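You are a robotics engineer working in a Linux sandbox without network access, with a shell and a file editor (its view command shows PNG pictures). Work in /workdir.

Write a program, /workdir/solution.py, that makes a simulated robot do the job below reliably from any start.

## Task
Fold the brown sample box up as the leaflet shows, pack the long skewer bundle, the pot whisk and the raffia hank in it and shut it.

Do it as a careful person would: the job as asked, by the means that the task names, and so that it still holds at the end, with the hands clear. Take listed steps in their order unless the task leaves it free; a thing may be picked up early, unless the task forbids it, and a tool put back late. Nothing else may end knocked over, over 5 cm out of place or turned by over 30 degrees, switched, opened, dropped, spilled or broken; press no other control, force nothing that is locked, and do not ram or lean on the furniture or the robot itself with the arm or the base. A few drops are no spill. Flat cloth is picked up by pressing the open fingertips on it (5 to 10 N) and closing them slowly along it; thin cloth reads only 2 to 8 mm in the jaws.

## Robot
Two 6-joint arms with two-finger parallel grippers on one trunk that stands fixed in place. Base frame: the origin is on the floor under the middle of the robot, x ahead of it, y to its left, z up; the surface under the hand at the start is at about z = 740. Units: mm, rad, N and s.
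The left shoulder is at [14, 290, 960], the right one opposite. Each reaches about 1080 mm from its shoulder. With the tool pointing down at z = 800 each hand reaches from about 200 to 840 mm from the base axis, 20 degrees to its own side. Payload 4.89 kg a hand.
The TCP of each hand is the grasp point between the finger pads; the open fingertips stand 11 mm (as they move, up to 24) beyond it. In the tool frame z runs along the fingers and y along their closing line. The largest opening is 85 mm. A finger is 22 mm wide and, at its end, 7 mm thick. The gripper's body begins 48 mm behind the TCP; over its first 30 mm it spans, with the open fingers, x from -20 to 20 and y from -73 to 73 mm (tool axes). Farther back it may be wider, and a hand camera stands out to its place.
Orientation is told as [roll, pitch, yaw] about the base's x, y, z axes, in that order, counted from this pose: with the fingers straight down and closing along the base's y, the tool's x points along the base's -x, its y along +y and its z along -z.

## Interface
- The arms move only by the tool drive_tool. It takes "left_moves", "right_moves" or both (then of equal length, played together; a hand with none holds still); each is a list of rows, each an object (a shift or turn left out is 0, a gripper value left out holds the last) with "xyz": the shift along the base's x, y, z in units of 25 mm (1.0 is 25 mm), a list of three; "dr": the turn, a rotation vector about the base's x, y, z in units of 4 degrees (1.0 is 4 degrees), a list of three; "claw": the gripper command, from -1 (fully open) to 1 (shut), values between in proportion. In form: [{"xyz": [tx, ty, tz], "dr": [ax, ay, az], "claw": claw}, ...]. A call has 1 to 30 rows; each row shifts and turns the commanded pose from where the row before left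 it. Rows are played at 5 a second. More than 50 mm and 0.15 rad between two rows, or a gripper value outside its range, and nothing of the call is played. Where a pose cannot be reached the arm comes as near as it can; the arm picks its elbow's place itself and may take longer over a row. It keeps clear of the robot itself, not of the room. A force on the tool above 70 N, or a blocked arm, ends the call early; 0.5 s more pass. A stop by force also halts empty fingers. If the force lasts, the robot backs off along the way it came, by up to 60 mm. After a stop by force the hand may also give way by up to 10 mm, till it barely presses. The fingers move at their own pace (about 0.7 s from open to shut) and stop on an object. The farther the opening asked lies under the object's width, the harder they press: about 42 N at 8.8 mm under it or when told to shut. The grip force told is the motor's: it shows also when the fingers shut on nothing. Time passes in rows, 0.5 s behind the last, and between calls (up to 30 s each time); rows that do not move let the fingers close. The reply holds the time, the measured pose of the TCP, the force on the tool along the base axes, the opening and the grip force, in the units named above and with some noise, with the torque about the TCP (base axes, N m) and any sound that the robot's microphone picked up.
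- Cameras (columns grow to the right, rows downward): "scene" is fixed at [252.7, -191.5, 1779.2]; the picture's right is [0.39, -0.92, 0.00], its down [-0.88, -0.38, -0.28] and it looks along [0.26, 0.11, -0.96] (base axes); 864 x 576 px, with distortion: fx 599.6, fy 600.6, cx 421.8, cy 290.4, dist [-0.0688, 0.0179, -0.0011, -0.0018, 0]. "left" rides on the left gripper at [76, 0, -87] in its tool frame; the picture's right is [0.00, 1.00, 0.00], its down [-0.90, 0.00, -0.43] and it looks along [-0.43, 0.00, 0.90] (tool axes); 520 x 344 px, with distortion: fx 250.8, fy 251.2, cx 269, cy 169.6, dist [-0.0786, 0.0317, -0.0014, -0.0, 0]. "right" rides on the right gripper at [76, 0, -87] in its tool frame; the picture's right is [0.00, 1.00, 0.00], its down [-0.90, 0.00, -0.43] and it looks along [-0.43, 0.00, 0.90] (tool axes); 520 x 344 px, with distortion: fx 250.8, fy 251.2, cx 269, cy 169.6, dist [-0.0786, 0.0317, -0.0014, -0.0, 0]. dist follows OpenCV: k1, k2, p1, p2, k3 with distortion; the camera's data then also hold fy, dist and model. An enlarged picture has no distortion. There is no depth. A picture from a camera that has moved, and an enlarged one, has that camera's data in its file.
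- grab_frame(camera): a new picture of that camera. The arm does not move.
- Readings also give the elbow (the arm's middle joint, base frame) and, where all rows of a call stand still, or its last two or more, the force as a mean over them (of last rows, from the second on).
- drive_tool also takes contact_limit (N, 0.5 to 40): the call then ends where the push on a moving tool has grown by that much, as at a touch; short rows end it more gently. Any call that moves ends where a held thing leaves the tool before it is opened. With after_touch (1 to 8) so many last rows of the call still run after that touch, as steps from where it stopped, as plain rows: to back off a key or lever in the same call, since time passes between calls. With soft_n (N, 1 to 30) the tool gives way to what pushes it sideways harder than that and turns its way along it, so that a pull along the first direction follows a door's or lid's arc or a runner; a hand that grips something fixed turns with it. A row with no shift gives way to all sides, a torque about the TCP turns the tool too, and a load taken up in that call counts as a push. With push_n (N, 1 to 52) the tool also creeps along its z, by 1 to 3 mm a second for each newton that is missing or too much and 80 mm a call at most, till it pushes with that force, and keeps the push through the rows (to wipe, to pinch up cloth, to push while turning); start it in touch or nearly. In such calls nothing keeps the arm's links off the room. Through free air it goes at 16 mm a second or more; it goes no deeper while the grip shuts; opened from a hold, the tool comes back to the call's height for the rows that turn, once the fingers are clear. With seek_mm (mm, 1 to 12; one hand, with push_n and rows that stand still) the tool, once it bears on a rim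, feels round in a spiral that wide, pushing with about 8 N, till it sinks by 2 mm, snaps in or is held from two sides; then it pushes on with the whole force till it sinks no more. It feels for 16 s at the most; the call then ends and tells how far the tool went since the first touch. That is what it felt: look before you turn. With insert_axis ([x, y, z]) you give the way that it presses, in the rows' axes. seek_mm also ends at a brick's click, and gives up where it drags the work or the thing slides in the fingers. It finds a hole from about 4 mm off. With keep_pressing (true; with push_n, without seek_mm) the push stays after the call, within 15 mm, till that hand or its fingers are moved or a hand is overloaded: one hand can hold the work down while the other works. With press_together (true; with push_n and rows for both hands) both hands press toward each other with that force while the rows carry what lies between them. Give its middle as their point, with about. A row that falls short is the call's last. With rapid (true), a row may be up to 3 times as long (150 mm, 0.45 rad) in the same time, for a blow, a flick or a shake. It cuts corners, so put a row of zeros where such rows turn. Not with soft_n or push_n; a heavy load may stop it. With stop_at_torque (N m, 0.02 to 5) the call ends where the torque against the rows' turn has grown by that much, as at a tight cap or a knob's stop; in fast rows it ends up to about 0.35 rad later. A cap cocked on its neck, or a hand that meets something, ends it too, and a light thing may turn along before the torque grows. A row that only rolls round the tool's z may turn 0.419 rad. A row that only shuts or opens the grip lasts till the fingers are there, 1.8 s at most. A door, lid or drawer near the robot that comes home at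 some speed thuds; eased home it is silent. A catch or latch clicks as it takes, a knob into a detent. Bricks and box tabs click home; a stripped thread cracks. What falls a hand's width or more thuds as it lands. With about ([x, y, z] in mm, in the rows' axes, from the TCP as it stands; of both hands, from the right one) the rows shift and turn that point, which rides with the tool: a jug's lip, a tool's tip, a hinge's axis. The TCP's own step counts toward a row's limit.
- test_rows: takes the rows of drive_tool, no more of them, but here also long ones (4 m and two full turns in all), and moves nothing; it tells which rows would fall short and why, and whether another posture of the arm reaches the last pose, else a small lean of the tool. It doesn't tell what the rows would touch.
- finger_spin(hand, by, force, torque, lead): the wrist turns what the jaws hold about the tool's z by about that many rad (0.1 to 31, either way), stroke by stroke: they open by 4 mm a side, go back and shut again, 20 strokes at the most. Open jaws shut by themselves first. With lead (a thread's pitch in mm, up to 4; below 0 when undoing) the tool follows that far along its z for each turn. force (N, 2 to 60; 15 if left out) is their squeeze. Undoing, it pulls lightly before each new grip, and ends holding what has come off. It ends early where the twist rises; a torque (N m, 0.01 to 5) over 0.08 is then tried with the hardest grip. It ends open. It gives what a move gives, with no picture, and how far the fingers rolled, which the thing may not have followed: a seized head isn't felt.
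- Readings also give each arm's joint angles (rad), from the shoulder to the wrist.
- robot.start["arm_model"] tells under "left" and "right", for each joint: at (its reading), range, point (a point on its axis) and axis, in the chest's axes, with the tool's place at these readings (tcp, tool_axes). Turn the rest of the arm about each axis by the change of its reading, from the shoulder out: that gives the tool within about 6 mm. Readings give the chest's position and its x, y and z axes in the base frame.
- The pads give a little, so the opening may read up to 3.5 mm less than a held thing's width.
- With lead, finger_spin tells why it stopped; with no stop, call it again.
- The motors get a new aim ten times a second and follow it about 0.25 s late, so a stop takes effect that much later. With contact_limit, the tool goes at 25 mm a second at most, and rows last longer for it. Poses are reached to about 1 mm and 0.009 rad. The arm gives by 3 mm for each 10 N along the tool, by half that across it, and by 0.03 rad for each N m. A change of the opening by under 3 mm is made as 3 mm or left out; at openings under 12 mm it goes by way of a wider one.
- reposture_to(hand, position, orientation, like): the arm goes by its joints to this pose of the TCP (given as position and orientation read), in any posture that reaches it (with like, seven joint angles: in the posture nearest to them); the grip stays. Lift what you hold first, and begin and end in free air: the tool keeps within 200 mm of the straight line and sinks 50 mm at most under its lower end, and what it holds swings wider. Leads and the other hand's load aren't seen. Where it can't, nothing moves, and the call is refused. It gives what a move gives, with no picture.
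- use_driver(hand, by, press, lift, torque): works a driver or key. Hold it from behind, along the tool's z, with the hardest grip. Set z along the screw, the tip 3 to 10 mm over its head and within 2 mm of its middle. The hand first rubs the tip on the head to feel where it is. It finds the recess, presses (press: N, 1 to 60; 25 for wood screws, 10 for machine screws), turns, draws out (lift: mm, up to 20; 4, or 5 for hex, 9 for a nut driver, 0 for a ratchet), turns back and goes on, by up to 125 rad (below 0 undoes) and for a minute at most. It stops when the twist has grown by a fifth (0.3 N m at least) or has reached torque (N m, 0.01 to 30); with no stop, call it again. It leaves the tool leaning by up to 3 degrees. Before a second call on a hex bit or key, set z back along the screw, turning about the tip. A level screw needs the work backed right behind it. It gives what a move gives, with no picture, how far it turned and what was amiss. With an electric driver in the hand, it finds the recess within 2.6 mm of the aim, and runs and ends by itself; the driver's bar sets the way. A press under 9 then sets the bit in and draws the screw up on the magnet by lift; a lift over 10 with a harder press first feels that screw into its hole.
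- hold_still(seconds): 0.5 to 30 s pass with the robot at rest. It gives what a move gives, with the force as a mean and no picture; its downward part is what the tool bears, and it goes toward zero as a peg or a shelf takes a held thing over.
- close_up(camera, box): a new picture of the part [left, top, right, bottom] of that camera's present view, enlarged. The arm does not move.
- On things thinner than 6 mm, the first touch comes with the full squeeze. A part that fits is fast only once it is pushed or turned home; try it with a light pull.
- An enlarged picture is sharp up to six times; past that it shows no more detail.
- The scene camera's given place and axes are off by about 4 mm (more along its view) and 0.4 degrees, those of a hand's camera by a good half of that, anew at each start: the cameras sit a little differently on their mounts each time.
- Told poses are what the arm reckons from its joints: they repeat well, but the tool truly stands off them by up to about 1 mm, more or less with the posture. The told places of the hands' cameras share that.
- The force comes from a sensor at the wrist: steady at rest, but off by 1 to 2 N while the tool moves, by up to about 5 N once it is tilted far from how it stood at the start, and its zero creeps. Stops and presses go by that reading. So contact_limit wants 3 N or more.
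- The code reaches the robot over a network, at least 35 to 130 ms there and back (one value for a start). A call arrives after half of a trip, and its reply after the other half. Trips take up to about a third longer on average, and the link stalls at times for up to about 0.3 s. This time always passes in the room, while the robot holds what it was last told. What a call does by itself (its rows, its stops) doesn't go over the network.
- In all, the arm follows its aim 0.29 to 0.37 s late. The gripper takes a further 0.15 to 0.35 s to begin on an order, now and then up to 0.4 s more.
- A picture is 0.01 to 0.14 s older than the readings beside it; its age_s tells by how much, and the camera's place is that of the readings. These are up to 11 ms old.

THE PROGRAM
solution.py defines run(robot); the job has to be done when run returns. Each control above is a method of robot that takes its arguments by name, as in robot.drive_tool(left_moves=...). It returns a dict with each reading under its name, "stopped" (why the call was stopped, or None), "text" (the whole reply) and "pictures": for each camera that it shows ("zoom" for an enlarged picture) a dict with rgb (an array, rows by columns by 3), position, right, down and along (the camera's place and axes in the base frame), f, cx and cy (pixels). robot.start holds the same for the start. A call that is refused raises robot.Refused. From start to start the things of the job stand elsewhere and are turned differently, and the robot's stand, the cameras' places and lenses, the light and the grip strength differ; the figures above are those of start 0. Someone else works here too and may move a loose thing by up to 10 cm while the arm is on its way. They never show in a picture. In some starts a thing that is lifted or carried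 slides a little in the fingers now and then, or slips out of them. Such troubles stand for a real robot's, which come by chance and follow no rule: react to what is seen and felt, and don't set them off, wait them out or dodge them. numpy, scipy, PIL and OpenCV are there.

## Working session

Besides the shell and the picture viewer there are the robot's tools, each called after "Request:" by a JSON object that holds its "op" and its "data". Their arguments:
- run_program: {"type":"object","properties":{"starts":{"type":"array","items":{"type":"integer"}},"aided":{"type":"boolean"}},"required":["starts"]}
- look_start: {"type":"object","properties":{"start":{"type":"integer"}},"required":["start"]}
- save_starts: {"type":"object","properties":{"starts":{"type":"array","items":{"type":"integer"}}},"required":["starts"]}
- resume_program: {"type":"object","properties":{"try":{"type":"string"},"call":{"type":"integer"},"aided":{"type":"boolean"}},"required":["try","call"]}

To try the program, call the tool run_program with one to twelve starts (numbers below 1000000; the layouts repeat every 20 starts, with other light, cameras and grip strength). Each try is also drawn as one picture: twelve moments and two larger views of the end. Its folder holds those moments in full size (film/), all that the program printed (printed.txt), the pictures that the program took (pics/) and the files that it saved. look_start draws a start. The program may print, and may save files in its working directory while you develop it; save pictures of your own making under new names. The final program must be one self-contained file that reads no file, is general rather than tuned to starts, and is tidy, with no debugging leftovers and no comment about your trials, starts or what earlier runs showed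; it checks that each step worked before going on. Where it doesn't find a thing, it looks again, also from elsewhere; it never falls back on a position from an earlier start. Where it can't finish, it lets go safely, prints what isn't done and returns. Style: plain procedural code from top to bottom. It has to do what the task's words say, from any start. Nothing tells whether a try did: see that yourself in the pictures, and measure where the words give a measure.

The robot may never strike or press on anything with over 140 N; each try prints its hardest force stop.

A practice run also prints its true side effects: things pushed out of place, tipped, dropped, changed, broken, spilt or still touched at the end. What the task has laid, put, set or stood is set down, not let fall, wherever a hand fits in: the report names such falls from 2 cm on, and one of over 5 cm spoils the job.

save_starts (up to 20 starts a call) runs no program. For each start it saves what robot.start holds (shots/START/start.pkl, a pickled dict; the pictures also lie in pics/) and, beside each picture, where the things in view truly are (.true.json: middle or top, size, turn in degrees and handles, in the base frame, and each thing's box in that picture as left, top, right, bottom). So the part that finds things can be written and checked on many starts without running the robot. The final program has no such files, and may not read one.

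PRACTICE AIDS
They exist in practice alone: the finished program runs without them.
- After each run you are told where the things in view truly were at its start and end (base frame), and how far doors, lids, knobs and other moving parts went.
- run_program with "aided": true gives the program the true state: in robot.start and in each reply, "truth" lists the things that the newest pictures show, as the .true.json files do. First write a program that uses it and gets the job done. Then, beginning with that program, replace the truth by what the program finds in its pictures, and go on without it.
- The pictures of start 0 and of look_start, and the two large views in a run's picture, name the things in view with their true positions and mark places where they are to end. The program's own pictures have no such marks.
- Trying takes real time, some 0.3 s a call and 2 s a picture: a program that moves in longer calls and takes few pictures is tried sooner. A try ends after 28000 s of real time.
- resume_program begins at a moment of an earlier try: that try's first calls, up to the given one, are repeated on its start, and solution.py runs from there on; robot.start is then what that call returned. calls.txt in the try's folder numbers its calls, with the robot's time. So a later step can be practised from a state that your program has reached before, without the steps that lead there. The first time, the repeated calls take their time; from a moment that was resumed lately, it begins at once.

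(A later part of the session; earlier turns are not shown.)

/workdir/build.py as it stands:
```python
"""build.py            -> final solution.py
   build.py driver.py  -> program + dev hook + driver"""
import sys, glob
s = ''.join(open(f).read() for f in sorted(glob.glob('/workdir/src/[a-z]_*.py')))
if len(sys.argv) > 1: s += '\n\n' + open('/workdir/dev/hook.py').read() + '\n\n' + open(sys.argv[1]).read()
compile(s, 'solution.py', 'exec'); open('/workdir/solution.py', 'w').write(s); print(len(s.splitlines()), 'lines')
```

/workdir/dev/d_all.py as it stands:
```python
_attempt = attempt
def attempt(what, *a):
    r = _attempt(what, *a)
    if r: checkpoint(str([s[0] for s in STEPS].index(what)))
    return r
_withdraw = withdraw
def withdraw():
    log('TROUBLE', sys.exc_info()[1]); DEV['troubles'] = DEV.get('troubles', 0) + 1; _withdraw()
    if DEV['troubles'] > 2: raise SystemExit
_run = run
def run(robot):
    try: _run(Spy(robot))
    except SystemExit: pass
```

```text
truly, at the start (base frame, mm): brown sample box middle [413.0, 80.0, 741.0], turned -51.0 degrees; long skewer bundle middle [491.0, -248.0, 755.0], turned 135.0 degrees; brown sample box inside top [415.0, 81.0, 743.0], turned -51.0 degrees; pot whisk middle [448.0, -289.0, 753.0], turned 135.0 degrees; raffia hank middle [406.0, -332.0, 753.0], turned 135.0 degrees; goods tray middle [449.0, -290.0, 746.0], turned 135.0 degrees; brown sample box lid middle [547.0, 187.0, 741.0], turned to 0.0 degrees (shut 90.0, open 0.0); brown sample box right lid wing middle [625.0, 94.0, 741.0], turned to 0.0 degrees (shut 90.0, open 0.0); brown sample box back wall middle [482.0, 135.0, 741.0], turned to -0.0 degrees (shut 90.0, open 0.0); brown sample box right back ear middle [563.0, 33.0, 741.0],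 turned to 0.0 degrees (shut 90.0, open 0.0); brown sample box lid flap middle [608.0, 236.0, 741.0], turned to 0.0 degrees (shut 90.0, open 0.0); leaflet middle [822.0, 60.0, 873.0], turned -89.0 degrees; brown sample box right side middle [495.0, -22.0, 741.0], turned to 0.0 degrees (shut 90.0, open 0.0); brown sample box left lid wing middle [473.0, 283.0, 741.0], turned to 0.0 degrees (shut 90.0, open 0.0); brown sample box left back ear middle [400.0, 237.0, 741.0], turned to 0.0 degrees (shut 90.0, open 0.0); brown sample box left side middle [332.0, 182.0, 741.0], turned to 0.0 degrees (shut 90.0, open 0.0)
truly, at the end (base frame, mm): brown sample box middle [474.0, 151.0, 741.0], turned -2.0 degrees; brown sample box inside top [474.0, 152.0, 743.0], turned -2.0 degrees; brown sample box wall top middle [472.0, 85.0, 780.0], turned to 89.9 degrees (shut 90.0, open 0.0); brown sample box front wall middle [472.0, 81.0, 761.0], turned to 89.2 degrees (shut 90.0, open 0.0); brown sample box lid flap middle [472.0, 93.0, 766.0], turned to 86.2 degrees (shut 90.0, open 0.0); brown sample box back wall middle [476.0, 221.0, 761.0], turned to 86.6 degrees (shut 90.0, open 0.0); brown sample box inner wall middle [472.0, 88.0, 761.0], turned to 89.1 degrees (shut 90.0, open 0.0); brown sample box lid middle [474.0, 158.0, 780.0], turned to 92.9 degrees (shut 90.0, open 0.0); brown sample box left lid wing middle [368.0, 159.0, 766.0], turned to 94.3 degrees (shut 90.0, open 0.0); brown sample box left side middle [362.0, 154.0, 761.0], turned to 89.6 degrees (shut 90.0, open 0.0); goods tray middle [449.0, -290.0, 746.0], turned 135.0 degrees; brown sample box right side middle [585.0, 147.0, 761.0], turned to 90.8 degrees (shut 90.0, open 0.0); pink t-shirt middle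 [767.0, 401.0, 772.0], its own corners (two of the hem, then the upper outer ends) [[846.0, 406.0, 741.0], [774.0, 397.0, 741.0], [718.0, 499.0, 741.0], [822.0, 324.0, 741.0]], the middle of its top edge [683.0, 423.0, 745.0], 21% lying open; leaflet middle [822.0, 60.0, 873.0], turned -89.0 degrees
truly, parts that move: brown sample box lid turns from 90 (shut) to 0 (open) degrees: 0 at the start, -0.5 to 93.2 on the way, 92.9 at the end; brown sample box right lid wing turns from 90 (shut) to 0 (open) degrees: 0 at the start, 0 to 168.6 on the way, 96.8 at the end; brown sample box back wall turns from 90 (shut) to 0 (open) degrees: -0 at the start, -0.1 to 91.2 on the way, 86.6 at the end; brown sample box right back ear turns from 90 (shut) to 0 (open) degrees: 0 at the start, -78.9 to 172 on the way, 89.3 at the end; brown sample box lid flap turns from 90 (shut) to 0 (open) degrees: 0 at the start, 0 to 125.9 on the way, 86.2 at the end; brown sample box right side turns from 90 (shut) to 0 (open) degrees: 0 at the start, 0 to 160.9 on the way, 90.8 at the end; brown sample box left lid wing turns from 90 (shut) to 0 (open) degrees: 0 at the start, 0 to 164.1 on the way, 94.3 at the end; brown sample box left back ear turns from 90 (shut) to 0 (open) degrees: 0 at the start, -78.9 to 170.9 on the way, 89.3 at the end
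The box is folded, packed and shut.

start 1014: the program ran to its end; ended at 983 s after 397 calls; force stops 0; side effects: none; picture: runs/071_start1014/film.png
truly, at the start (base frame, mm): brown sample box middle [413.0, 80.0, 741.0], turned -51.0 degrees; long skewer bundle middle [491.0, -248.0, 755.0], turned 135.0 degrees; brown sample box inside top [415.0, 81.0, 743.0], turned -51.0 degrees; pot whisk middle [448.0, -289.0, 753.0], turned 135.0 degrees; raffia hank middle [406.0, -332.0, 753.0], turned 135.0 degrees; napkin middle [745.0, -300.0, 767.0], its own corners [[744.0, -337.0, 740.0], [794.0, -298.0, 741.0], [712.0, -173.0, 749.0], [644.0, -282.0, 740.0]], 22% lying open; goods tray middle [449.0, -290.0, 746.0], turned 135.0 degrees; brown sample box back wall middle [482.0, 135.0, 741.0], turned to -0.0 degrees (shut 90.0, open 0.0); brown sample box right back ear middle [563.0, 33.0, 741.0], turned to 0.0 degrees (shut 90.0, open 0.0); brown sample box right lid wing middle [625.0, 94.0, 741.0], turned to 0.0 degrees (shut 90.0, open 0.0); brown sample box lid middle [547.0, 187.0, 741.0], turned to 0.0 degrees (shut 90.0, open 0.0); brown sample box right side middle [495.0, -22.0, 741.0], turned to 0.0 degrees (shut 90.0, open 0.0); brown sample box lid flap middle [608.0, 236.0, 741.0], turned to 0.0 degrees (shut 90.0, open 0.0); leaflet middle [822.0, 60.0, 873.0], turned -89.0 degrees; brown sample box left lid wing middle [473.0, 283.0, 741.0], turned to 0.0 degrees (shut 90.0, open 0.0); brown sample box left back ear middle [400.0, 237.0, 741.0], turned to 0.0 degrees (shut 90.0, open 0.0)
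truly, at the end (base frame, mm): brown sample box middle [452.0, 166.0, 741.0], turned -3.0 degrees; brown sample box inside top [452.0, 168.0, 743.0], turned -3.0 degrees; brown sample box wall top middle [449.0, 100.0, 780.0], turned to 89.2 degrees (shut 90.0, open 0.0); brown sample box lid flap middle [450.0, 109.0, 770.0], turned to 87.3 degrees (shut 90.0, open 0.0); brown sample box front wall middle [449.0, 97.0, 761.0], turned to 89.2 degrees (shut 90.0, open 0.0); brown sample box back wall middle [455.0, 237.0, 761.0], turned to 86.5 degrees (shut 90.0, open 0.0); brown sample box lid middle [453.0, 174.0, 782.0], turned to 91.3 degrees (shut 90.0, open 0.0); brown sample box left lid wing middle [347.0, 175.0, 768.0], turned to 95.6 degrees (shut 90.0, open 0.0); brown sample box left side middle [341.0, 171.0, 761.0], turned to 89.5 degrees (shut 90.0, open 0.0); brown sample box right side middle [563.0, 161.0, 761.0], turned to 91.6 degrees (shut 90.0, open 0.0); goods tray middle [449.0, -290.0, 746.0], turned 135.0 degrees; pink t-shirt middle [767.0, 401.0, 772.0], its own corners (two of the hem, then the upper outer ends) [[846.0, 406.0, 741.0], [774.0, 397.0, 741.0], [718.0, 499.0, 741.0], [822.0, 324.0, 741.0]], the middle of its top edge [683.0, 423.0, 745.0], 21% lying open; leaflet middle [822.0, 60.0, 873.0], turned -89.0 degrees
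truly, parts that move: brown sample box back wall turns from 90 (shut) to 0 (open) degrees: -0 at the start, -0.1 to 91.1 on the way, 86.5 at the end; brown sample box right back ear turns from 90 (shut) to 0 (open) degrees: 0 at the start, -78.9 to 172 on the way, 89.3 at the end; brown sample box right lid wing turns from 90 (shut) to 0 (open) degrees: 0 at the start, 0 to 167.7 on the way, 96.4 at the end; brown sample box lid turns from 90 (shut) to 0 (open) degrees: 0 at the start, -0.2 to 92.8 on the way, 91.3 at the end; brown sample box right side turns from 90 (shut) to 0 (open) degrees: 0 at the start, 0 to 160.9 on the way, 91.6 at the end; brown sample box lid flap turns from 90 (shut) to 0 (open) degrees: 0 at the start, 0 to 134.6 on the way, 87.3 at the end; brown sample box left lid wing turns from 90 (shut) to 0 (open) degrees: 0 at the start, 0 to 165.9 on the way, 95.6 at the end; brown sample box left back ear turns from 90 (shut) to 0 (open) degrees: 0 at the start, -78.9 to 172 on the way, 89.2 at the end
The box is folded, packed and shut.

start 2168: the program ran to its end; ended at 892 s after 352 calls; force stops 0; side effects: none; picture: runs/071_start2168/film.png
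truly, at the start (base frame, mm): brown sample box middle [482.0, 159.0, 741.0], turned 54.0 degrees; long skewer bundle middle [639.0, -193.0, 755.0], turned 96.0 degrees; brown sample box inside top [480.0, 160.0, 743.0], turned 54.0 degrees; pot whisk middle [579.0, -198.0, 753.0], turned 96.0 degrees; raffia hank middle [519.0, -205.0, 753.0], turned 96.0 degrees; brown sample box right side middle [558.0, 266.0, 741.0], turned to 0.0 degrees (shut 90.0, open 0.0); brown sample box right front ear middle [630.0, 214.0, 741.0], turned to -0.0 degrees (shut 90.0, open 0.0); brown sample box right back ear middle [486.0, 316.0, 741.0], turned to 0.0 degrees (shut 90.0, open 0.0); goods tray middle [579.0, -199.0, 746.0], turned 96.0 degrees; brown sample box front wall middle [553.0, 108.0, 741.0], turned to -0.0 degrees (shut 90.0, open 0.0); pink t-shirt middle [867.0, 351.0, 772.0], its own corners (two of the hem, then the upper outer ends) [[946.0, 355.0, 741.0], [874.0, 347.0, 741.0], [818.0, 449.0, 741.0], [922.0, 274.0, 741.0]], the middle of its top edge [783.0, 373.0, 745.0], 21% lying open; brown sample box wall top middle [572.0, 95.0, 741.0], turned to -0.0 degrees (shut 90.0, open 0.0); brown sample box inner wall middle [589.0, 82.0, 741.0], turned to -0.0 degrees (shut 90.0, open 0.0); brown sample box right lid wing middle [410.0, 359.0, 741.0], turned to 0.0 degrees (shut 90.0, open 0.0); brown sample box back wall middle [410.0, 211.0, 741.0], turned to -0.0 degrees (shut 90.0, open 0.0); napkin middle [845.0, -350.0, 767.0], its own corners [[844.0, -387.0, 740.0], [894.0, -348.0, 741.0], [812.0, -224.0, 749.0], [744.0, -332.0, 740.0]], 22% lying open
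truly, at the end (base frame, mm): brown sample box middle [520.0, 145.0, 741.0], turned -1.0 degrees; brown sample box inside top [520.0, 147.0, 743.0], turned -1.0 degrees; brown sample box wall top middle [519.0, 79.0, 779.0], turned to 93.6 degrees (shut 90.0, open 0.0); brown sample box lid flap middle [519.0, 88.0, 769.0], turned to 87.0 degrees (shut 90.0, open 0.0); brown sample box front wall middle [519.0, 76.0, 761.0], turned to 89.2 degrees (shut 90.0, open 0.0); brown sample box back wall middle [521.0, 216.0, 761.0], turned to 86.5 degrees (shut 90.0, open 0.0); brown sample box inner wall middle [519.0, 83.0, 761.0], turned to 85.3 degrees (shut 90.0, open 0.0); goods tray middle [579.0, -199.0, 746.0], turned 96.0 degrees; brown sample box lid middle [520.0, 153.0, 781.0], turned to 91.7 degrees (shut 90.0, open 0.0); brown sample box left side middle [409.0, 147.0, 761.0], turned to 90.8 degrees (shut 90.0, open 0.0); brown sample box right side middle [631.0, 143.0, 761.0], turned to 90.6 degrees (shut 90.0, open 0.0); pink t-shirt middle [867.0, 351.0, 772.0], its own corners (two of the hem, then the upper outer ends) [[946.0, 355.0, 741.0], [874.0, 347.0, 741.0], [818.0, 449.0, 741.0], [922.0, 274.0, 741.0]], the middle of its top edge [783.0, 373.0, 745.0], 21% lying open
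truly, parts that move: brown sample box right side turns from 90 (shut) to 0 (open) degrees: 0 at the start, 0 to 160.6 on the way, 90.6 at the end; brown sample box right front ear turns from 90 (shut) to 0 (open) degrees: -0 at the start, -78.7 to 172 on the way, 89.5 at the end; brown sample box right back ear turns from 90 (shut) to 0 (open) degrees: 0 at the start, -78.7 to 172 on the way, 89.3 at the end; brown sample box front wall turns from 90 (shut) to 0 (open) degrees: -0 at the start, -0 to 90.9 on the way, 89.2 at the end; brown sample box wall top turns from 90 (shut) to 0 (open) degrees: -0 at the start, -0 to 98.6 on the way, 93.6 at the end; brown sample box inner wall turns from 90 (shut) to 0 (open) degrees: -0 at the start, -0 to 110.4 on the way, 85.3 at the end; brown sample box right lid wing turns from 90 (shut) to 0 (open) degrees: 0 at the start, 0 to 163.3 on the way, 93.7 at the end; brown sample box back wall turns from 90 (shut) to 0 (open) degrees: -0 at the start, -0.1 to 90.9 on the way, 86.5 at the end
The box is folded, packed and shut.

start 4001: the program ran to its end; ended at 899 s after 368 calls; force stops 0; side effects: none; picture: runs/071_start4001/film.png
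truly, at the start (base frame, mm): brown sample box middle [476.0, -7.0, 741.0], turned -102.0 degrees; long skewer bundle middle [530.0, -279.0, 755.0], turned -164.0 degrees; brown sample box inside top [478.0, -7.0, 743.0], turned -102.0 degrees; pot whisk middle [545.0, -337.0, 753.0], turned -164.0 degrees; raffia hank middle [564.0, -394.0, 753.0], turned -164.0 degrees; brown sample box back wall middle [563.0, -26.0, 741.0], turned to -0.0 degrees (shut 90.0, open 0.0); brown sample box left back ear middle [589.0, 102.0, 741.0], turned to 0.0 degrees (shut 90.0, open 0.0); brown sample box lid middle [644.0, -43.0, 741.0], turned to 0.0 degrees (shut 90.0, open 0.0); brown sample box left side middle [504.0, 121.0, 741.0], turned to 0.0 degrees (shut 90.0, open 0.0); brown sample box left lid wing middle [672.0, 74.0, 741.0], turned to 0.0 degrees (shut 90.0, open 0.0); brown sample box front wall middle [390.0, 12.0, 741.0], turned to -0.0 degrees (shut 90.0, open 0.0); brown sample box right back ear middle [534.0, -153.0, 741.0], turned to 0.0 degrees (shut 90.0, open 0.0); goods tray middle [547.0, -337.0, 746.0], turned -164.0 degrees; brown sample box lid flap middle [721.0, -60.0, 741.0], turned to 0.0 degrees (shut 90.0, open 0.0); brown sample box left front ear middle [417.0, 139.0, 741.0], turned to 0.0 degrees (shut 90.0, open 0.0); brown sample box wall top middle [368.0, 17.0, 741.0], turned to -0.0 degrees (shut 90.0, open 0.0)
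truly, at the end (base frame, mm): brown sample box inside top [516.0, 155.0, 743.0], turned -2.0 degrees; brown sample box wall top middle [513.0, 87.0, 780.0], turned to 90.6 degrees (shut 90.0, open 0.0); brown sample box front wall middle [513.0, 84.0, 761.0], turned to 89.2 degrees (shut 90.0, open 0.0); brown sample box lid flap middle [513.0, 95.0, 765.0], turned to 86.0 degrees (shut 90.0, open 0.0); brown sample box inner wall middle [513.0, 91.0, 761.0], turned to 88.3 degrees (shut 90.0, open 0.0); brown sample box back wall middle [519.0, 223.0, 761.0], turned to 86.7 degrees (shut 90.0, open 0.0); brown sample box lid middle [516.0, 160.0, 780.0], turned to 93.1 degrees (shut 90.0, open 0.0); brown sample box left lid wing middle [410.0, 162.0, 766.0], turned to 96.4 degrees (shut 90.0, open 0.0); brown sample box left side middle [404.0, 158.0, 761.0], turned to 90.4 degrees (shut 90.0, open 0.0); brown sample box right side middle [627.0, 148.0, 761.0], turned to 90.2 degrees (shut 90.0, open 0.0); goods tray middle [547.0, -337.0, 746.0], turned -164.0 degrees; top frame middle [450.0, 670.0, 745.0], turned -90.0 degrees; pink t-shirt middle [867.0, 301.0, 772.0], its own corners (two of the hem, then the upper outer ends) [[946.0, 306.0, 741.0], [874.0, 297.0, 741.0], [818.0, 399.0, 741.0], [922.0, 224.0, 741.0]], the middle of its top edge [783.0, 323.0, 745.0], 21% lying open
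truly, parts that move: brown sample box back wall turns from 90 (shut) to 0 (open) degrees: -0 at the start, -0.1 to 91.3 on the way, 86.7 at the end; brown sample box left back ear turns from 90 (shut) to 0 (open) degrees: 0 at the start, -78.9 to 172 on the way, 89.9 at the end; brown sample box lid turns from 90 (shut) to 0 (open) degrees: 0 at the start, -0.2 to 93.4 on the way, 93.1 at the end; brown sample box left side turns from 90 (shut) to 0 (open) degrees: 0 at the start, 0 to 161.3 on the way, 90.4 at the end; brown sample box left lid wing turns from 90 (shut) to 0 (open) degrees: 0 at the start, 0 to 167.8 on the way, 96.4 at the end; brown sample box front wall turns from 90 (shut) to 0 (open) degrees: -0 at the start, -0 to 90.8 on the way, 89.2 at the end; brown sample box right back ear turns from 90 (shut) to 0 (open) degrees: 0 at the start, -78.9 to 172 on the way, 89.9 at the end; brown sample box lid flap turns from 90 (shut) to 0 (open) degrees: 0 at the start, 0 to 129.8 on the way, 86 at the end
The box is folded, packed and shut.
```

```bash
cd /workdir && python3 dev/rep.py 071 2>&1 | head -80; python3 build.py && wc solution.py && awk 'length>120' solution.py | wc -l
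```

```text
start1000 cp ('12', '340') box 492.2,162.5,-0.9 maxerr 16 drag 2 cage 0 stops 0 notloc 0 sides 90 91 tucks 1 press 1 wings 93 96 flap 20,21,71 picks 3 lid 94 miss 0
      SHOVE after step 7 [ 0. 85.  0.] ... 
start1014 cp ('12', '397') box 451.3,164.7,-2.4 maxerr 22 drag 7 cage 2 stops 0 notloc 0 sides 91 89 tucks 1 press 1 wings 96 96 flap 21,21,76 picks 3 lid 91 miss 0
      SHOVE after step 9 [-70.  60.   0.] ... 
start1017 cp ('12', '360') box 516.1,152.6,-3.7 maxerr 17 drag 1 cage 2 stops 0 notloc 0 sides 90 91 tucks 1 press 1 wings 95 96 flap 21,21,75 picks 3 lid 92 miss 0
_start167 cp ('12', '365') box 516.6,151.2,-3.2 maxerr 17 drag 1 cage 2 stops 0 notloc 0 sides 90 91 tucks 1 press 1 wings 94 97 flap 23,23,73 picks 3 lid 93 miss 0
_start175 cp ('12', '372') box 489.5,136.2,-1.6 maxerr 16 drag 3 cage 2 stops 0 notloc 0 sides 90 91 tucks 1 press 1 wings 93 96 flap 22,23,72 picks 3 lid 93 miss 0
      SHOVE after step 8 [ 40. -60.   0.] ... 
_start186 cp ('12', '358') box 516.5,147.9,-3.6 maxerr 16 drag 1 cage 2 stops 0 notloc 0 sides 90 91 tucks 1 press 1 wings 95 93 flap 23,23,73 picks 3 lid 94 miss 0
start2168 cp ('12', '352') box 520.8,143.3,-1.1 maxerr 16 drag 1 cage 1 stops 0 notloc 0 sides 90 92 tucks 1 press 1 wings 94 95 flap 22,22,72,79 picks 3 lid 92 miss 0
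start3011 cp ('12', '372') box 457.1,171.1,-2.6 maxerr 19 drag 3 cage 2 stops 0 notloc 0 sides 90 90 tucks 1 press 1 wings 96 97 flap 20,18,71 picks 3 lid 94 miss 0
      SHOVE after step 8 [-70.  60.   0.] ... 
start3014 cp ('12', '372') box 472.9,151.5,-2.0 maxerr 14 drag 4 cage 2 stops 0 notloc 0 sides 90 89 tucks 1 press 1 wings 97 94 flap 20,21,70 picks 3 lid 93 miss 0
      SHOVE after step 6 [-85.   0.   0.] ... 
start4001 cp ('12', '368') box 515.8,151.3,-2.3 maxerr 15 drag 2 cage 2 stops 0 notloc 0 sides 91 91 tucks 1 press 1 wings 96 96 flap 21,21,73 picks 3 lid 93 miss 0
start4003 cp ('12', '364') box 534.6,129.9,-3.5 maxerr 23 drag 2 cage 2 stops 0 notloc 0 sides 90 89 tucks 1 press 1 wings 96 93 flap 20,21,73 picks 3 lid 93 miss 0
      SHOVE after step 7 [ 40. -60.   0.] ... 
start5006 cp ('12', '376') box 521.2,148.0,-3.6 maxerr 17 drag 4 cage 2 stops 0 notloc 0 sides 90 91 tucks 1 press 1 wings 93 97 flap 21,22,74 picks 3 lid 92 miss 0
      SHOVE after step 6 [-70.  60.   0.] ... 
1238 lines
 1238  7541 55935 solution.py
0
```

```bash
cd /workdir && cat build.py && sed -n 1,330p solution.py
```

```text
"""build.py            -> final solution.py
   build.py driver.py  -> program + dev hook + driver"""
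import sys, glob
s = ''.join(open(f).read() for f in sorted(glob.glob('/workdir/src/[a-z]_*.py')))
if len(sys.argv) > 1: s += '\n\n' + open('/workdir/dev/hook.py').read() + '\n\n' + open(sys.argv[1]).read()
compile(s, 'solution.py', 'exec'); open('/workdir/solution.py', 'w').write(s); print(len(s.splitlines()), 'lines')
"""Fold the brown sample box, pack the three goods in it and shut it.

Lengths are in mm and angles in degrees. The box's own axes start on the table under the
middle of its base: u runs along its length, v toward the lid and z up.
A hand's pose is (place of the TCP, tool axes, opening).
"""
import math

import cv2
import numpy as np
from scipy.optimize import least_squares
from scipy.spatial.transform import Rotation

UP = np.array([0., 0., 1.])
TOOL_DOWN = np.diag([-1., 1., -1.])
SIDE = {'left': 1, 'right': -1}
OTHER = {'left': 'right', 'right': 'left'}
TABLE = 740.0
CARD = 3.0

# The flat blank. Each panel has its parent, a point on its crease, the way away from that
# crease, and its outline.
BASE = [(-111.5, -69), (111.5, -69), (111.5, 69), (-111.5, 69)]
PANELS = {
    'front wall': ('base', (0, -69), (0, -1), [(-113, -69), (113, -69), (113, -107.2), (-113, -107.2)]),
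    'wall top': ('front wall', (0, -107.2), (0, -1), [(-109, -107.2), (109, -107.2), (109, -113.7), (-109, -113.7)]),
    'inner wall': ('wall top', (0, -113.7), (0, -1), [(-109, -113.7), (109, -113.7), (106, -150.5), (-106, -150.5)]),
    'back wall': ('base', (0, 69), (0, 1), [(-113, 69), (113, 69), (113, 107.1), (-113, 107.1)]),
    'lid': ('back wall', (0, 107.1), (0, 1), [(-107, 107.1), (107, 107.1), (107, 235), (-107, 235)]),
    'flap': ('lid', (0, 235), (0, 1), [(-102, 235), (102, 235), (91, 265), (-91, 265)]),
}
END = {1: 'far', -1: 'near'}
for sign, end in END.items():
    for name, parent, crease, away, outline in (
            ('side', 'base', (111.5, 0), (1, 0), [(111.5, -66), (149.8, -66), (149.8, 66), (111.5, 66)]),
            ('front ear', end + ' side', (0, -65.8), (0, -1),
             [(114.3, -65.8), (147.8, -65.8), (147.8, -114.5), (114.3, -114.5)]),
            ('back ear', end + ' side', (0, 65.8), (0, 1),
             [(114.3, 65.8), (147.8, 65.8), (147.8, 91), (137.8, 111), (114.3, 111)]),
            ('wing', 'lid', (107, 0), (1, 0),
             [(107, 113), (113, 114), (120, 119.5), (127, 128.5), (137, 146), (137, 217), (107, 229)])):
        mirror = np.array([sign, 1])
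        PANELS[f'{end} {name}'] = (parent, crease * mirror, away * mirror, outline * mirror)
PIECES = [('base', BASE)] + [(name, panel[3]) for name, panel in PANELS.items()] + [
    ('inner wall', [(44 * sign, -150.5), (79 * sign, -150.5), (78 * sign, -153.3), (45 * sign, -153.3)])
    for sign in END]
SLABS = [(name, np.array([(u, v, z) for z in (0, CARD) for u, v in outline], float)) for name, outline in PIECES]

state = {}  # the robot, its last reply, the hands' commanded poses and what has been measured
box = {}    # the box's x, y and yaw, how far each panel is folded, and whether it lies rocked back on its lid


class Trouble(Exception):
    """A step could not be done."""


# ---------------------------------------------------------------- geometry

def unit(vector):
    return np.asarray(vector, float) / np.linalg.norm(vector)


def sin(angle):
    return math.sin(math.radians(angle))


def cos(angle):
    return math.cos(math.radians(angle))


def wrap(angle):
    return (angle + 180) % 360 - 180


def heading(vector):
    return math.degrees(math.atan2(vector[1], vector[0]))


def rot(axis, angle):
    return cv2.Rodrigues(unit(axis) * math.radians(angle))[0]


def along(u, v, z=0., pose=box):
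    """A direction in the box's axes, in the base frame."""
    return rot(UP, pose['yaw']) @ np.array([u, v, z], float)


def at(u, v, z, pose=box):
    """A point in the box's axes, in the base frame."""
    return np.array([pose['x'], pose['y'], TABLE]) + along(u, v, z, pose)


def panel_frames(pose):
    """The turn and shift that take each panel from the flat blank to where it is now."""
    def hinged(turn, shift, crease, away, angle):
        fold, crease = rot((away[1], -away[0], 0), angle), np.array([*crease, CARD / 2])
        return turn @ fold, shift + turn @ (crease - fold @ crease)

    tilt = pose['back wall'] if pose['on lid'] else 0
    frames = {'base': hinged(rot(UP, pose['yaw']), at(0, 0, 0, pose), (0, 69), (0, -1), tilt)}
    for name, (parent, crease, away, _) in PANELS.items():
        frames[name] = hinged(*frames[parent], crease, away, pose[name])
    return frames


def placed_slabs(pose):
    frames = panel_frames(pose)
    return [slab @ frames[name][0].T + frames[name][1] for name, slab in SLABS]


def upright(camera_heading):
    """Tool axes with the fingers down and the camera on that side of them."""
    return rot(UP, camera_heading - 180) @ TOOL_DOWN


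def orient(camera, lean=(0, 0), pose=box):
    """Tool axes from the camera's side and the lean of the tool's top, both in the box's axes."""
    axes = upright(heading(along(*camera, pose=pose)))
    lean = along(*lean, pose=pose)
    return rot(np.cross(UP, lean), np.linalg.norm(lean)) @ axes if lean.any() else axes


def finger_reach(opening):
    """How far the fingertips stand beyond the TCP."""
    return math.sqrt(57.5 ** 2 - (opening / 2 - 5.5) ** 2) - 33


def tip(point, axes, opening=0., x=0., y=0.):
    """The pose that puts the fingertips' middle, or the spot x, y from it in tool axes, at the point."""
    return point - axes @ np.array([x, y, finger_reach(opening)]), axes, opening


# ---------------------------------------------------------------- moving

def reading(hand, name):
    return np.array(state['reply'][f'{hand}_{name}'])


def measured(hand):
    axes = Rotation.from_euler('xyz', reading(hand, 'orientation')).as_matrix() @ TOOL_DOWN
    return reading(hand, 'position') + UP * state['rise'][hand], axes, state[hand][2]


def fingertips(hand):
    place, axes, opening = measured(hand)
    return place + axes[:, 2] * finger_reach(opening)


def pace(paths, step, turn):
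    """Cut the hands' paths, which have equally many poses, into rows that each hand plays in time."""
    now = {hand: state[hand] for hand in paths}
    rows = []
    for goals in zip(*paths.values()):
        legs = {hand: (goal[0] - now[hand][0], Rotation.from_matrix(goal[1] @ now[hand][1].T).as_rotvec(),
                       goal[2] - now[hand][2]) for hand, goal in zip(paths, goals)}
        count = max(1, *(math.ceil(max(np.linalg.norm(shift) / step, np.linalg.norm(spin) / math.radians(turn)) - 1e-6)
                         for shift, spin, _ in legs.values()))
        for _ in range(count):
            row = {}
            for hand, (shift, spin, widen) in legs.items():
                place, axes, opening = now[hand]
                now[hand] = (place + shift / count, cv2.Rodrigues(spin / count)[0] @ axes, opening + widen / count)
                row[hand] = ({'xyz': (shift / count / 25).tolist(), 'dr': (np.degrees(spin) / count / 4).tolist(),
                              'claw': float(np.clip(1 - now[hand][2] / 42.5, -1, 1))}, now[hand])
            rows.append(row)
    return rows


def drive(paths, step=45., turn=8.3, **options):
    """Play a list of poses for each hand named. Returns whether a touch ended it early."""
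    rows = pace(paths, step, turn)
    for first in range(0, len(rows), 30):
        batch = rows[first:first + 30]
        moves = {hand + '_moves': [row[hand][0] for row in batch] for hand in paths}
        reply = state['reply'] = state['robot'].drive_tool(**moves, **options)
        state['clicks'] += sum(line.count('click') for line in reply['text'].splitlines() if line.startswith('heard'))
        state.update({hand: batch[-1][hand][1] for hand in paths})
        state.update({hand: measured(hand) for hand in paths if f'{hand} hand out of reach' in reply['text']})
        if not reply['stopped']:
            continue
        state.update({hand: measured(hand) for hand in SIDE})
        if 'left the tool' in reply['stopped']:
            done = first + int(reply['stopped'].split('row ')[1].split()[0]) - 1
            rest = {hand: [row[hand][1] for row in rows[done:]] for hand in paths}
            return drive(rest, step * 1.01, turn * 1.01, **options)
        if 'contact_limit' in options:
            return True
        raise Trouble(reply['stopped'])
    return False


def move(hand, *poses, **options):
    return drive({hand: poses}, **options)


def shifted(hand, shift, opening=None):
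    place, axes, now = state[hand]
    return place + shift, axes, now if opening is None else opening


def wrist_heading(hand, axes):
    """The side that the camera is on, counted through the middle of the wrist's range."""
    middle = 185 - 30 * SIDE[hand]
    tilt = np.cross(axes[:, 2], -UP)
    if tilt.any():
        axes = rot(tilt, math.degrees(math.atan2(np.linalg.norm(tilt), -axes[2, 2]))) @ axes
    return middle + wrap(heading(axes[:, 0]) - middle)


def way_over(hand, goal, height=90):
    """The poses that take a hand up, across over the box with its fingertips at least that high, and to the goal."""
    place, axes, opening = state[hand]
    level = max(TABLE + height, np.vstack(placed_slabs(box))[:, 2].max() + 20) + finger_reach(0)
    start = place + UP * max(0, level - place[2])
    finish = goal[0] + UP * max(0, level - goal[0][2])
    first, last = wrist_heading(hand, axes), wrist_heading(hand, goal[1])
    half = upright((first + last) / 2) if abs(first - last) > 120 else \
        cv2.Rodrigues(cv2.Rodrigues(goal[1] @ axes.T)[0] / 2)[0] @ axes
    return [(start, axes, opening), ((start + finish) / 2, half, goal[2]), (finish, *goal[1:]), goal]


def arrived(hand, goal):
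    place, axes, _ = measured(hand)
    return np.linalg.norm(place - goal[0]) < 2.5 and np.linalg.norm(axes - goal[1]) < 0.04


def travel(goals, height=90):
    """Take each hand named over the work to a goal in free air."""
    for _ in range(2):
        drive({hand: way_over(hand, goal, height) for hand, goal in goals.items()})
        if all(arrived(hand, goal) for hand, goal in goals.items()):
            return
        state.update({hand: measured(hand) for hand in goals})
    raise Trouble('a hand cannot get to where it is needed')


def own_side(hand):
    """The camera's side, in the box's axes, that keeps it away from the other hand."""
    return 0, SIDE[hand]


def aside(hand):
    """A pose clear of the work, from which the hand's camera sees the box."""
    return tip(at(-10, 50 + 270 * SIDE[hand], 280), orient(own_side(hand)), 85.)


def height_of(hand):
    return fingertips(hand)[2] - TABLE


# ---------------------------------------------------------------- seeing the box

TABLE_COLOUR = np.array([86, 110, 138], np.float32)


def balance(camera, rgb):
    """Take out a camera's colour cast by the table, which is the bluest part of its first, wide view."""
    blueness = rgb[..., 2] / (rgb[..., 0] + 10)
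    table = blueness > 0.8 * state['blueness'].setdefault(camera, np.percentile(blueness, 90))
    if table.mean() > 0.1:
        state['gain'][camera] = TABLE_COLOUR / np.median(rgb[table], axis=0)
    return rgb * state['gain'][camera]


def snap(camera):
    """A picture without distortion or colour cast, with its warmth: card is above 0 and the blue table below."""
    picture = state['robot'].grab_frame(camera=camera)['pictures'][camera]
    lens = np.array([[picture['f'], 0, picture['cx']], [0, picture.get('fy', picture['f']), picture['cy']], [0, 0, 1]])
    raw = cv2.undistort(picture['rgb'].astype(np.float32), lens, np.array(picture.get('dist', np.zeros(5))))
    rgb = balance(camera, raw)
    red, green, blue = cv2.split(rgb)
    glaring = (raw[..., 0] > 245) & (green > 1.1 * blue)  # card so bright that its red is cut off
    red, blue = (cv2.GaussianBlur(colour, (0, 0), 0.7) for colour in (np.maximum(red, 1.55 * blue * glaring), blue))
    warmth = (red - blue) / (red + blue + 20)
    return {'camera': camera, 'rgb': rgb, 'lens': lens, 'position': np.array(picture['position']),
            'axes': np.column_stack([picture['right'], picture['down'], picture['along']]),
            'warmth': warmth, 'excess': red - blue, 'card': (warmth > 0.11) * 1. - (warmth < -0.07)}


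def project(view, points, mount=None):
    """Where points appear in a view. The mount is how the camera sits off its told place: shift and turn."""
    mount = state['mount'][view['camera']] if mount is None else mount
    seen = ((points - view['position']) @ view['axes'] - mount[:3]) @ cv2.Rodrigues(np.radians(mount[3:]))[0]
    seen = seen @ view['lens'].T
    return seen[..., :2] / np.maximum(seen[..., 2:], 1)


def sample(image, pixels):
    if not pixels.size:
        return np.zeros(pixels.shape[:-1])
    pixels = pixels.astype(np.float32)
    return cv2.remap(image.astype(np.float32), pixels[..., 0], pixels[..., 1], cv2.INTER_LINEAR)


def from_above(view, image, xs, ys, height=0.):
    """An image of a view laid on a level grid, with rows along x and columns along y."""
    x, y = np.meshgrid(xs, ys, indexing='ij')
    return sample(image, project(view, np.dstack([x, y, np.full(x.shape, TABLE + height)])))


def paint(shapes, size):
    """A mask of the convex hulls of the shapes."""
    mask = np.zeros(size, np.uint8)
    for shape in shapes:
        cv2.fillConvexPoly(mask, cv2.convexHull(np.rint(np.clip(shape, -5000, 5000) * 16).astype(np.int32)), 1, shift=4)
    return mask


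def agreement(views, pose):
    """How much card, less how much table, the views show where the box would be in that pose."""
    slabs = placed_slabs(pose)
    return sum(view['card'][paint([project(view, slab) for slab in slabs], view['card'].shape) > 0].sum()
               for view in views)


def outline_points(view, pose):
    """Points on the box's outline in a view: their panels, places on the flat blank, pixels and outward normals."""
    shapes = [project(view, slab) for slab in placed_slabs(pose)]
    found = []
    for (name, slab), shape in zip(SLABS, shapes):
        hull = cv2.convexHull(shape.astype(np.float32), returnPoints=False).ravel()
        for a, b in zip(hull, np.roll(hull, -1)):
            edge = shape[b] - shape[a]
            count = min(int(np.linalg.norm(edge) / 4), 80)
            found += [(name, slab[a] + (slab[b] - slab[a]) * (i + 0.5) / count, unit((edge[1], -edge[0])))
                      for i in range(count)]
    names, points, normals = (np.array(column) for column in zip(*found))
    pixels = project(view, carry_points(names, points, pose))
    free = 1 - paint(shapes, view['card'].shape)
    keep = sample(free, pixels[:, None] + normals[:, None] * np.array([2., 3.5, 5])[:, None]).min(1) > 0.9
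```

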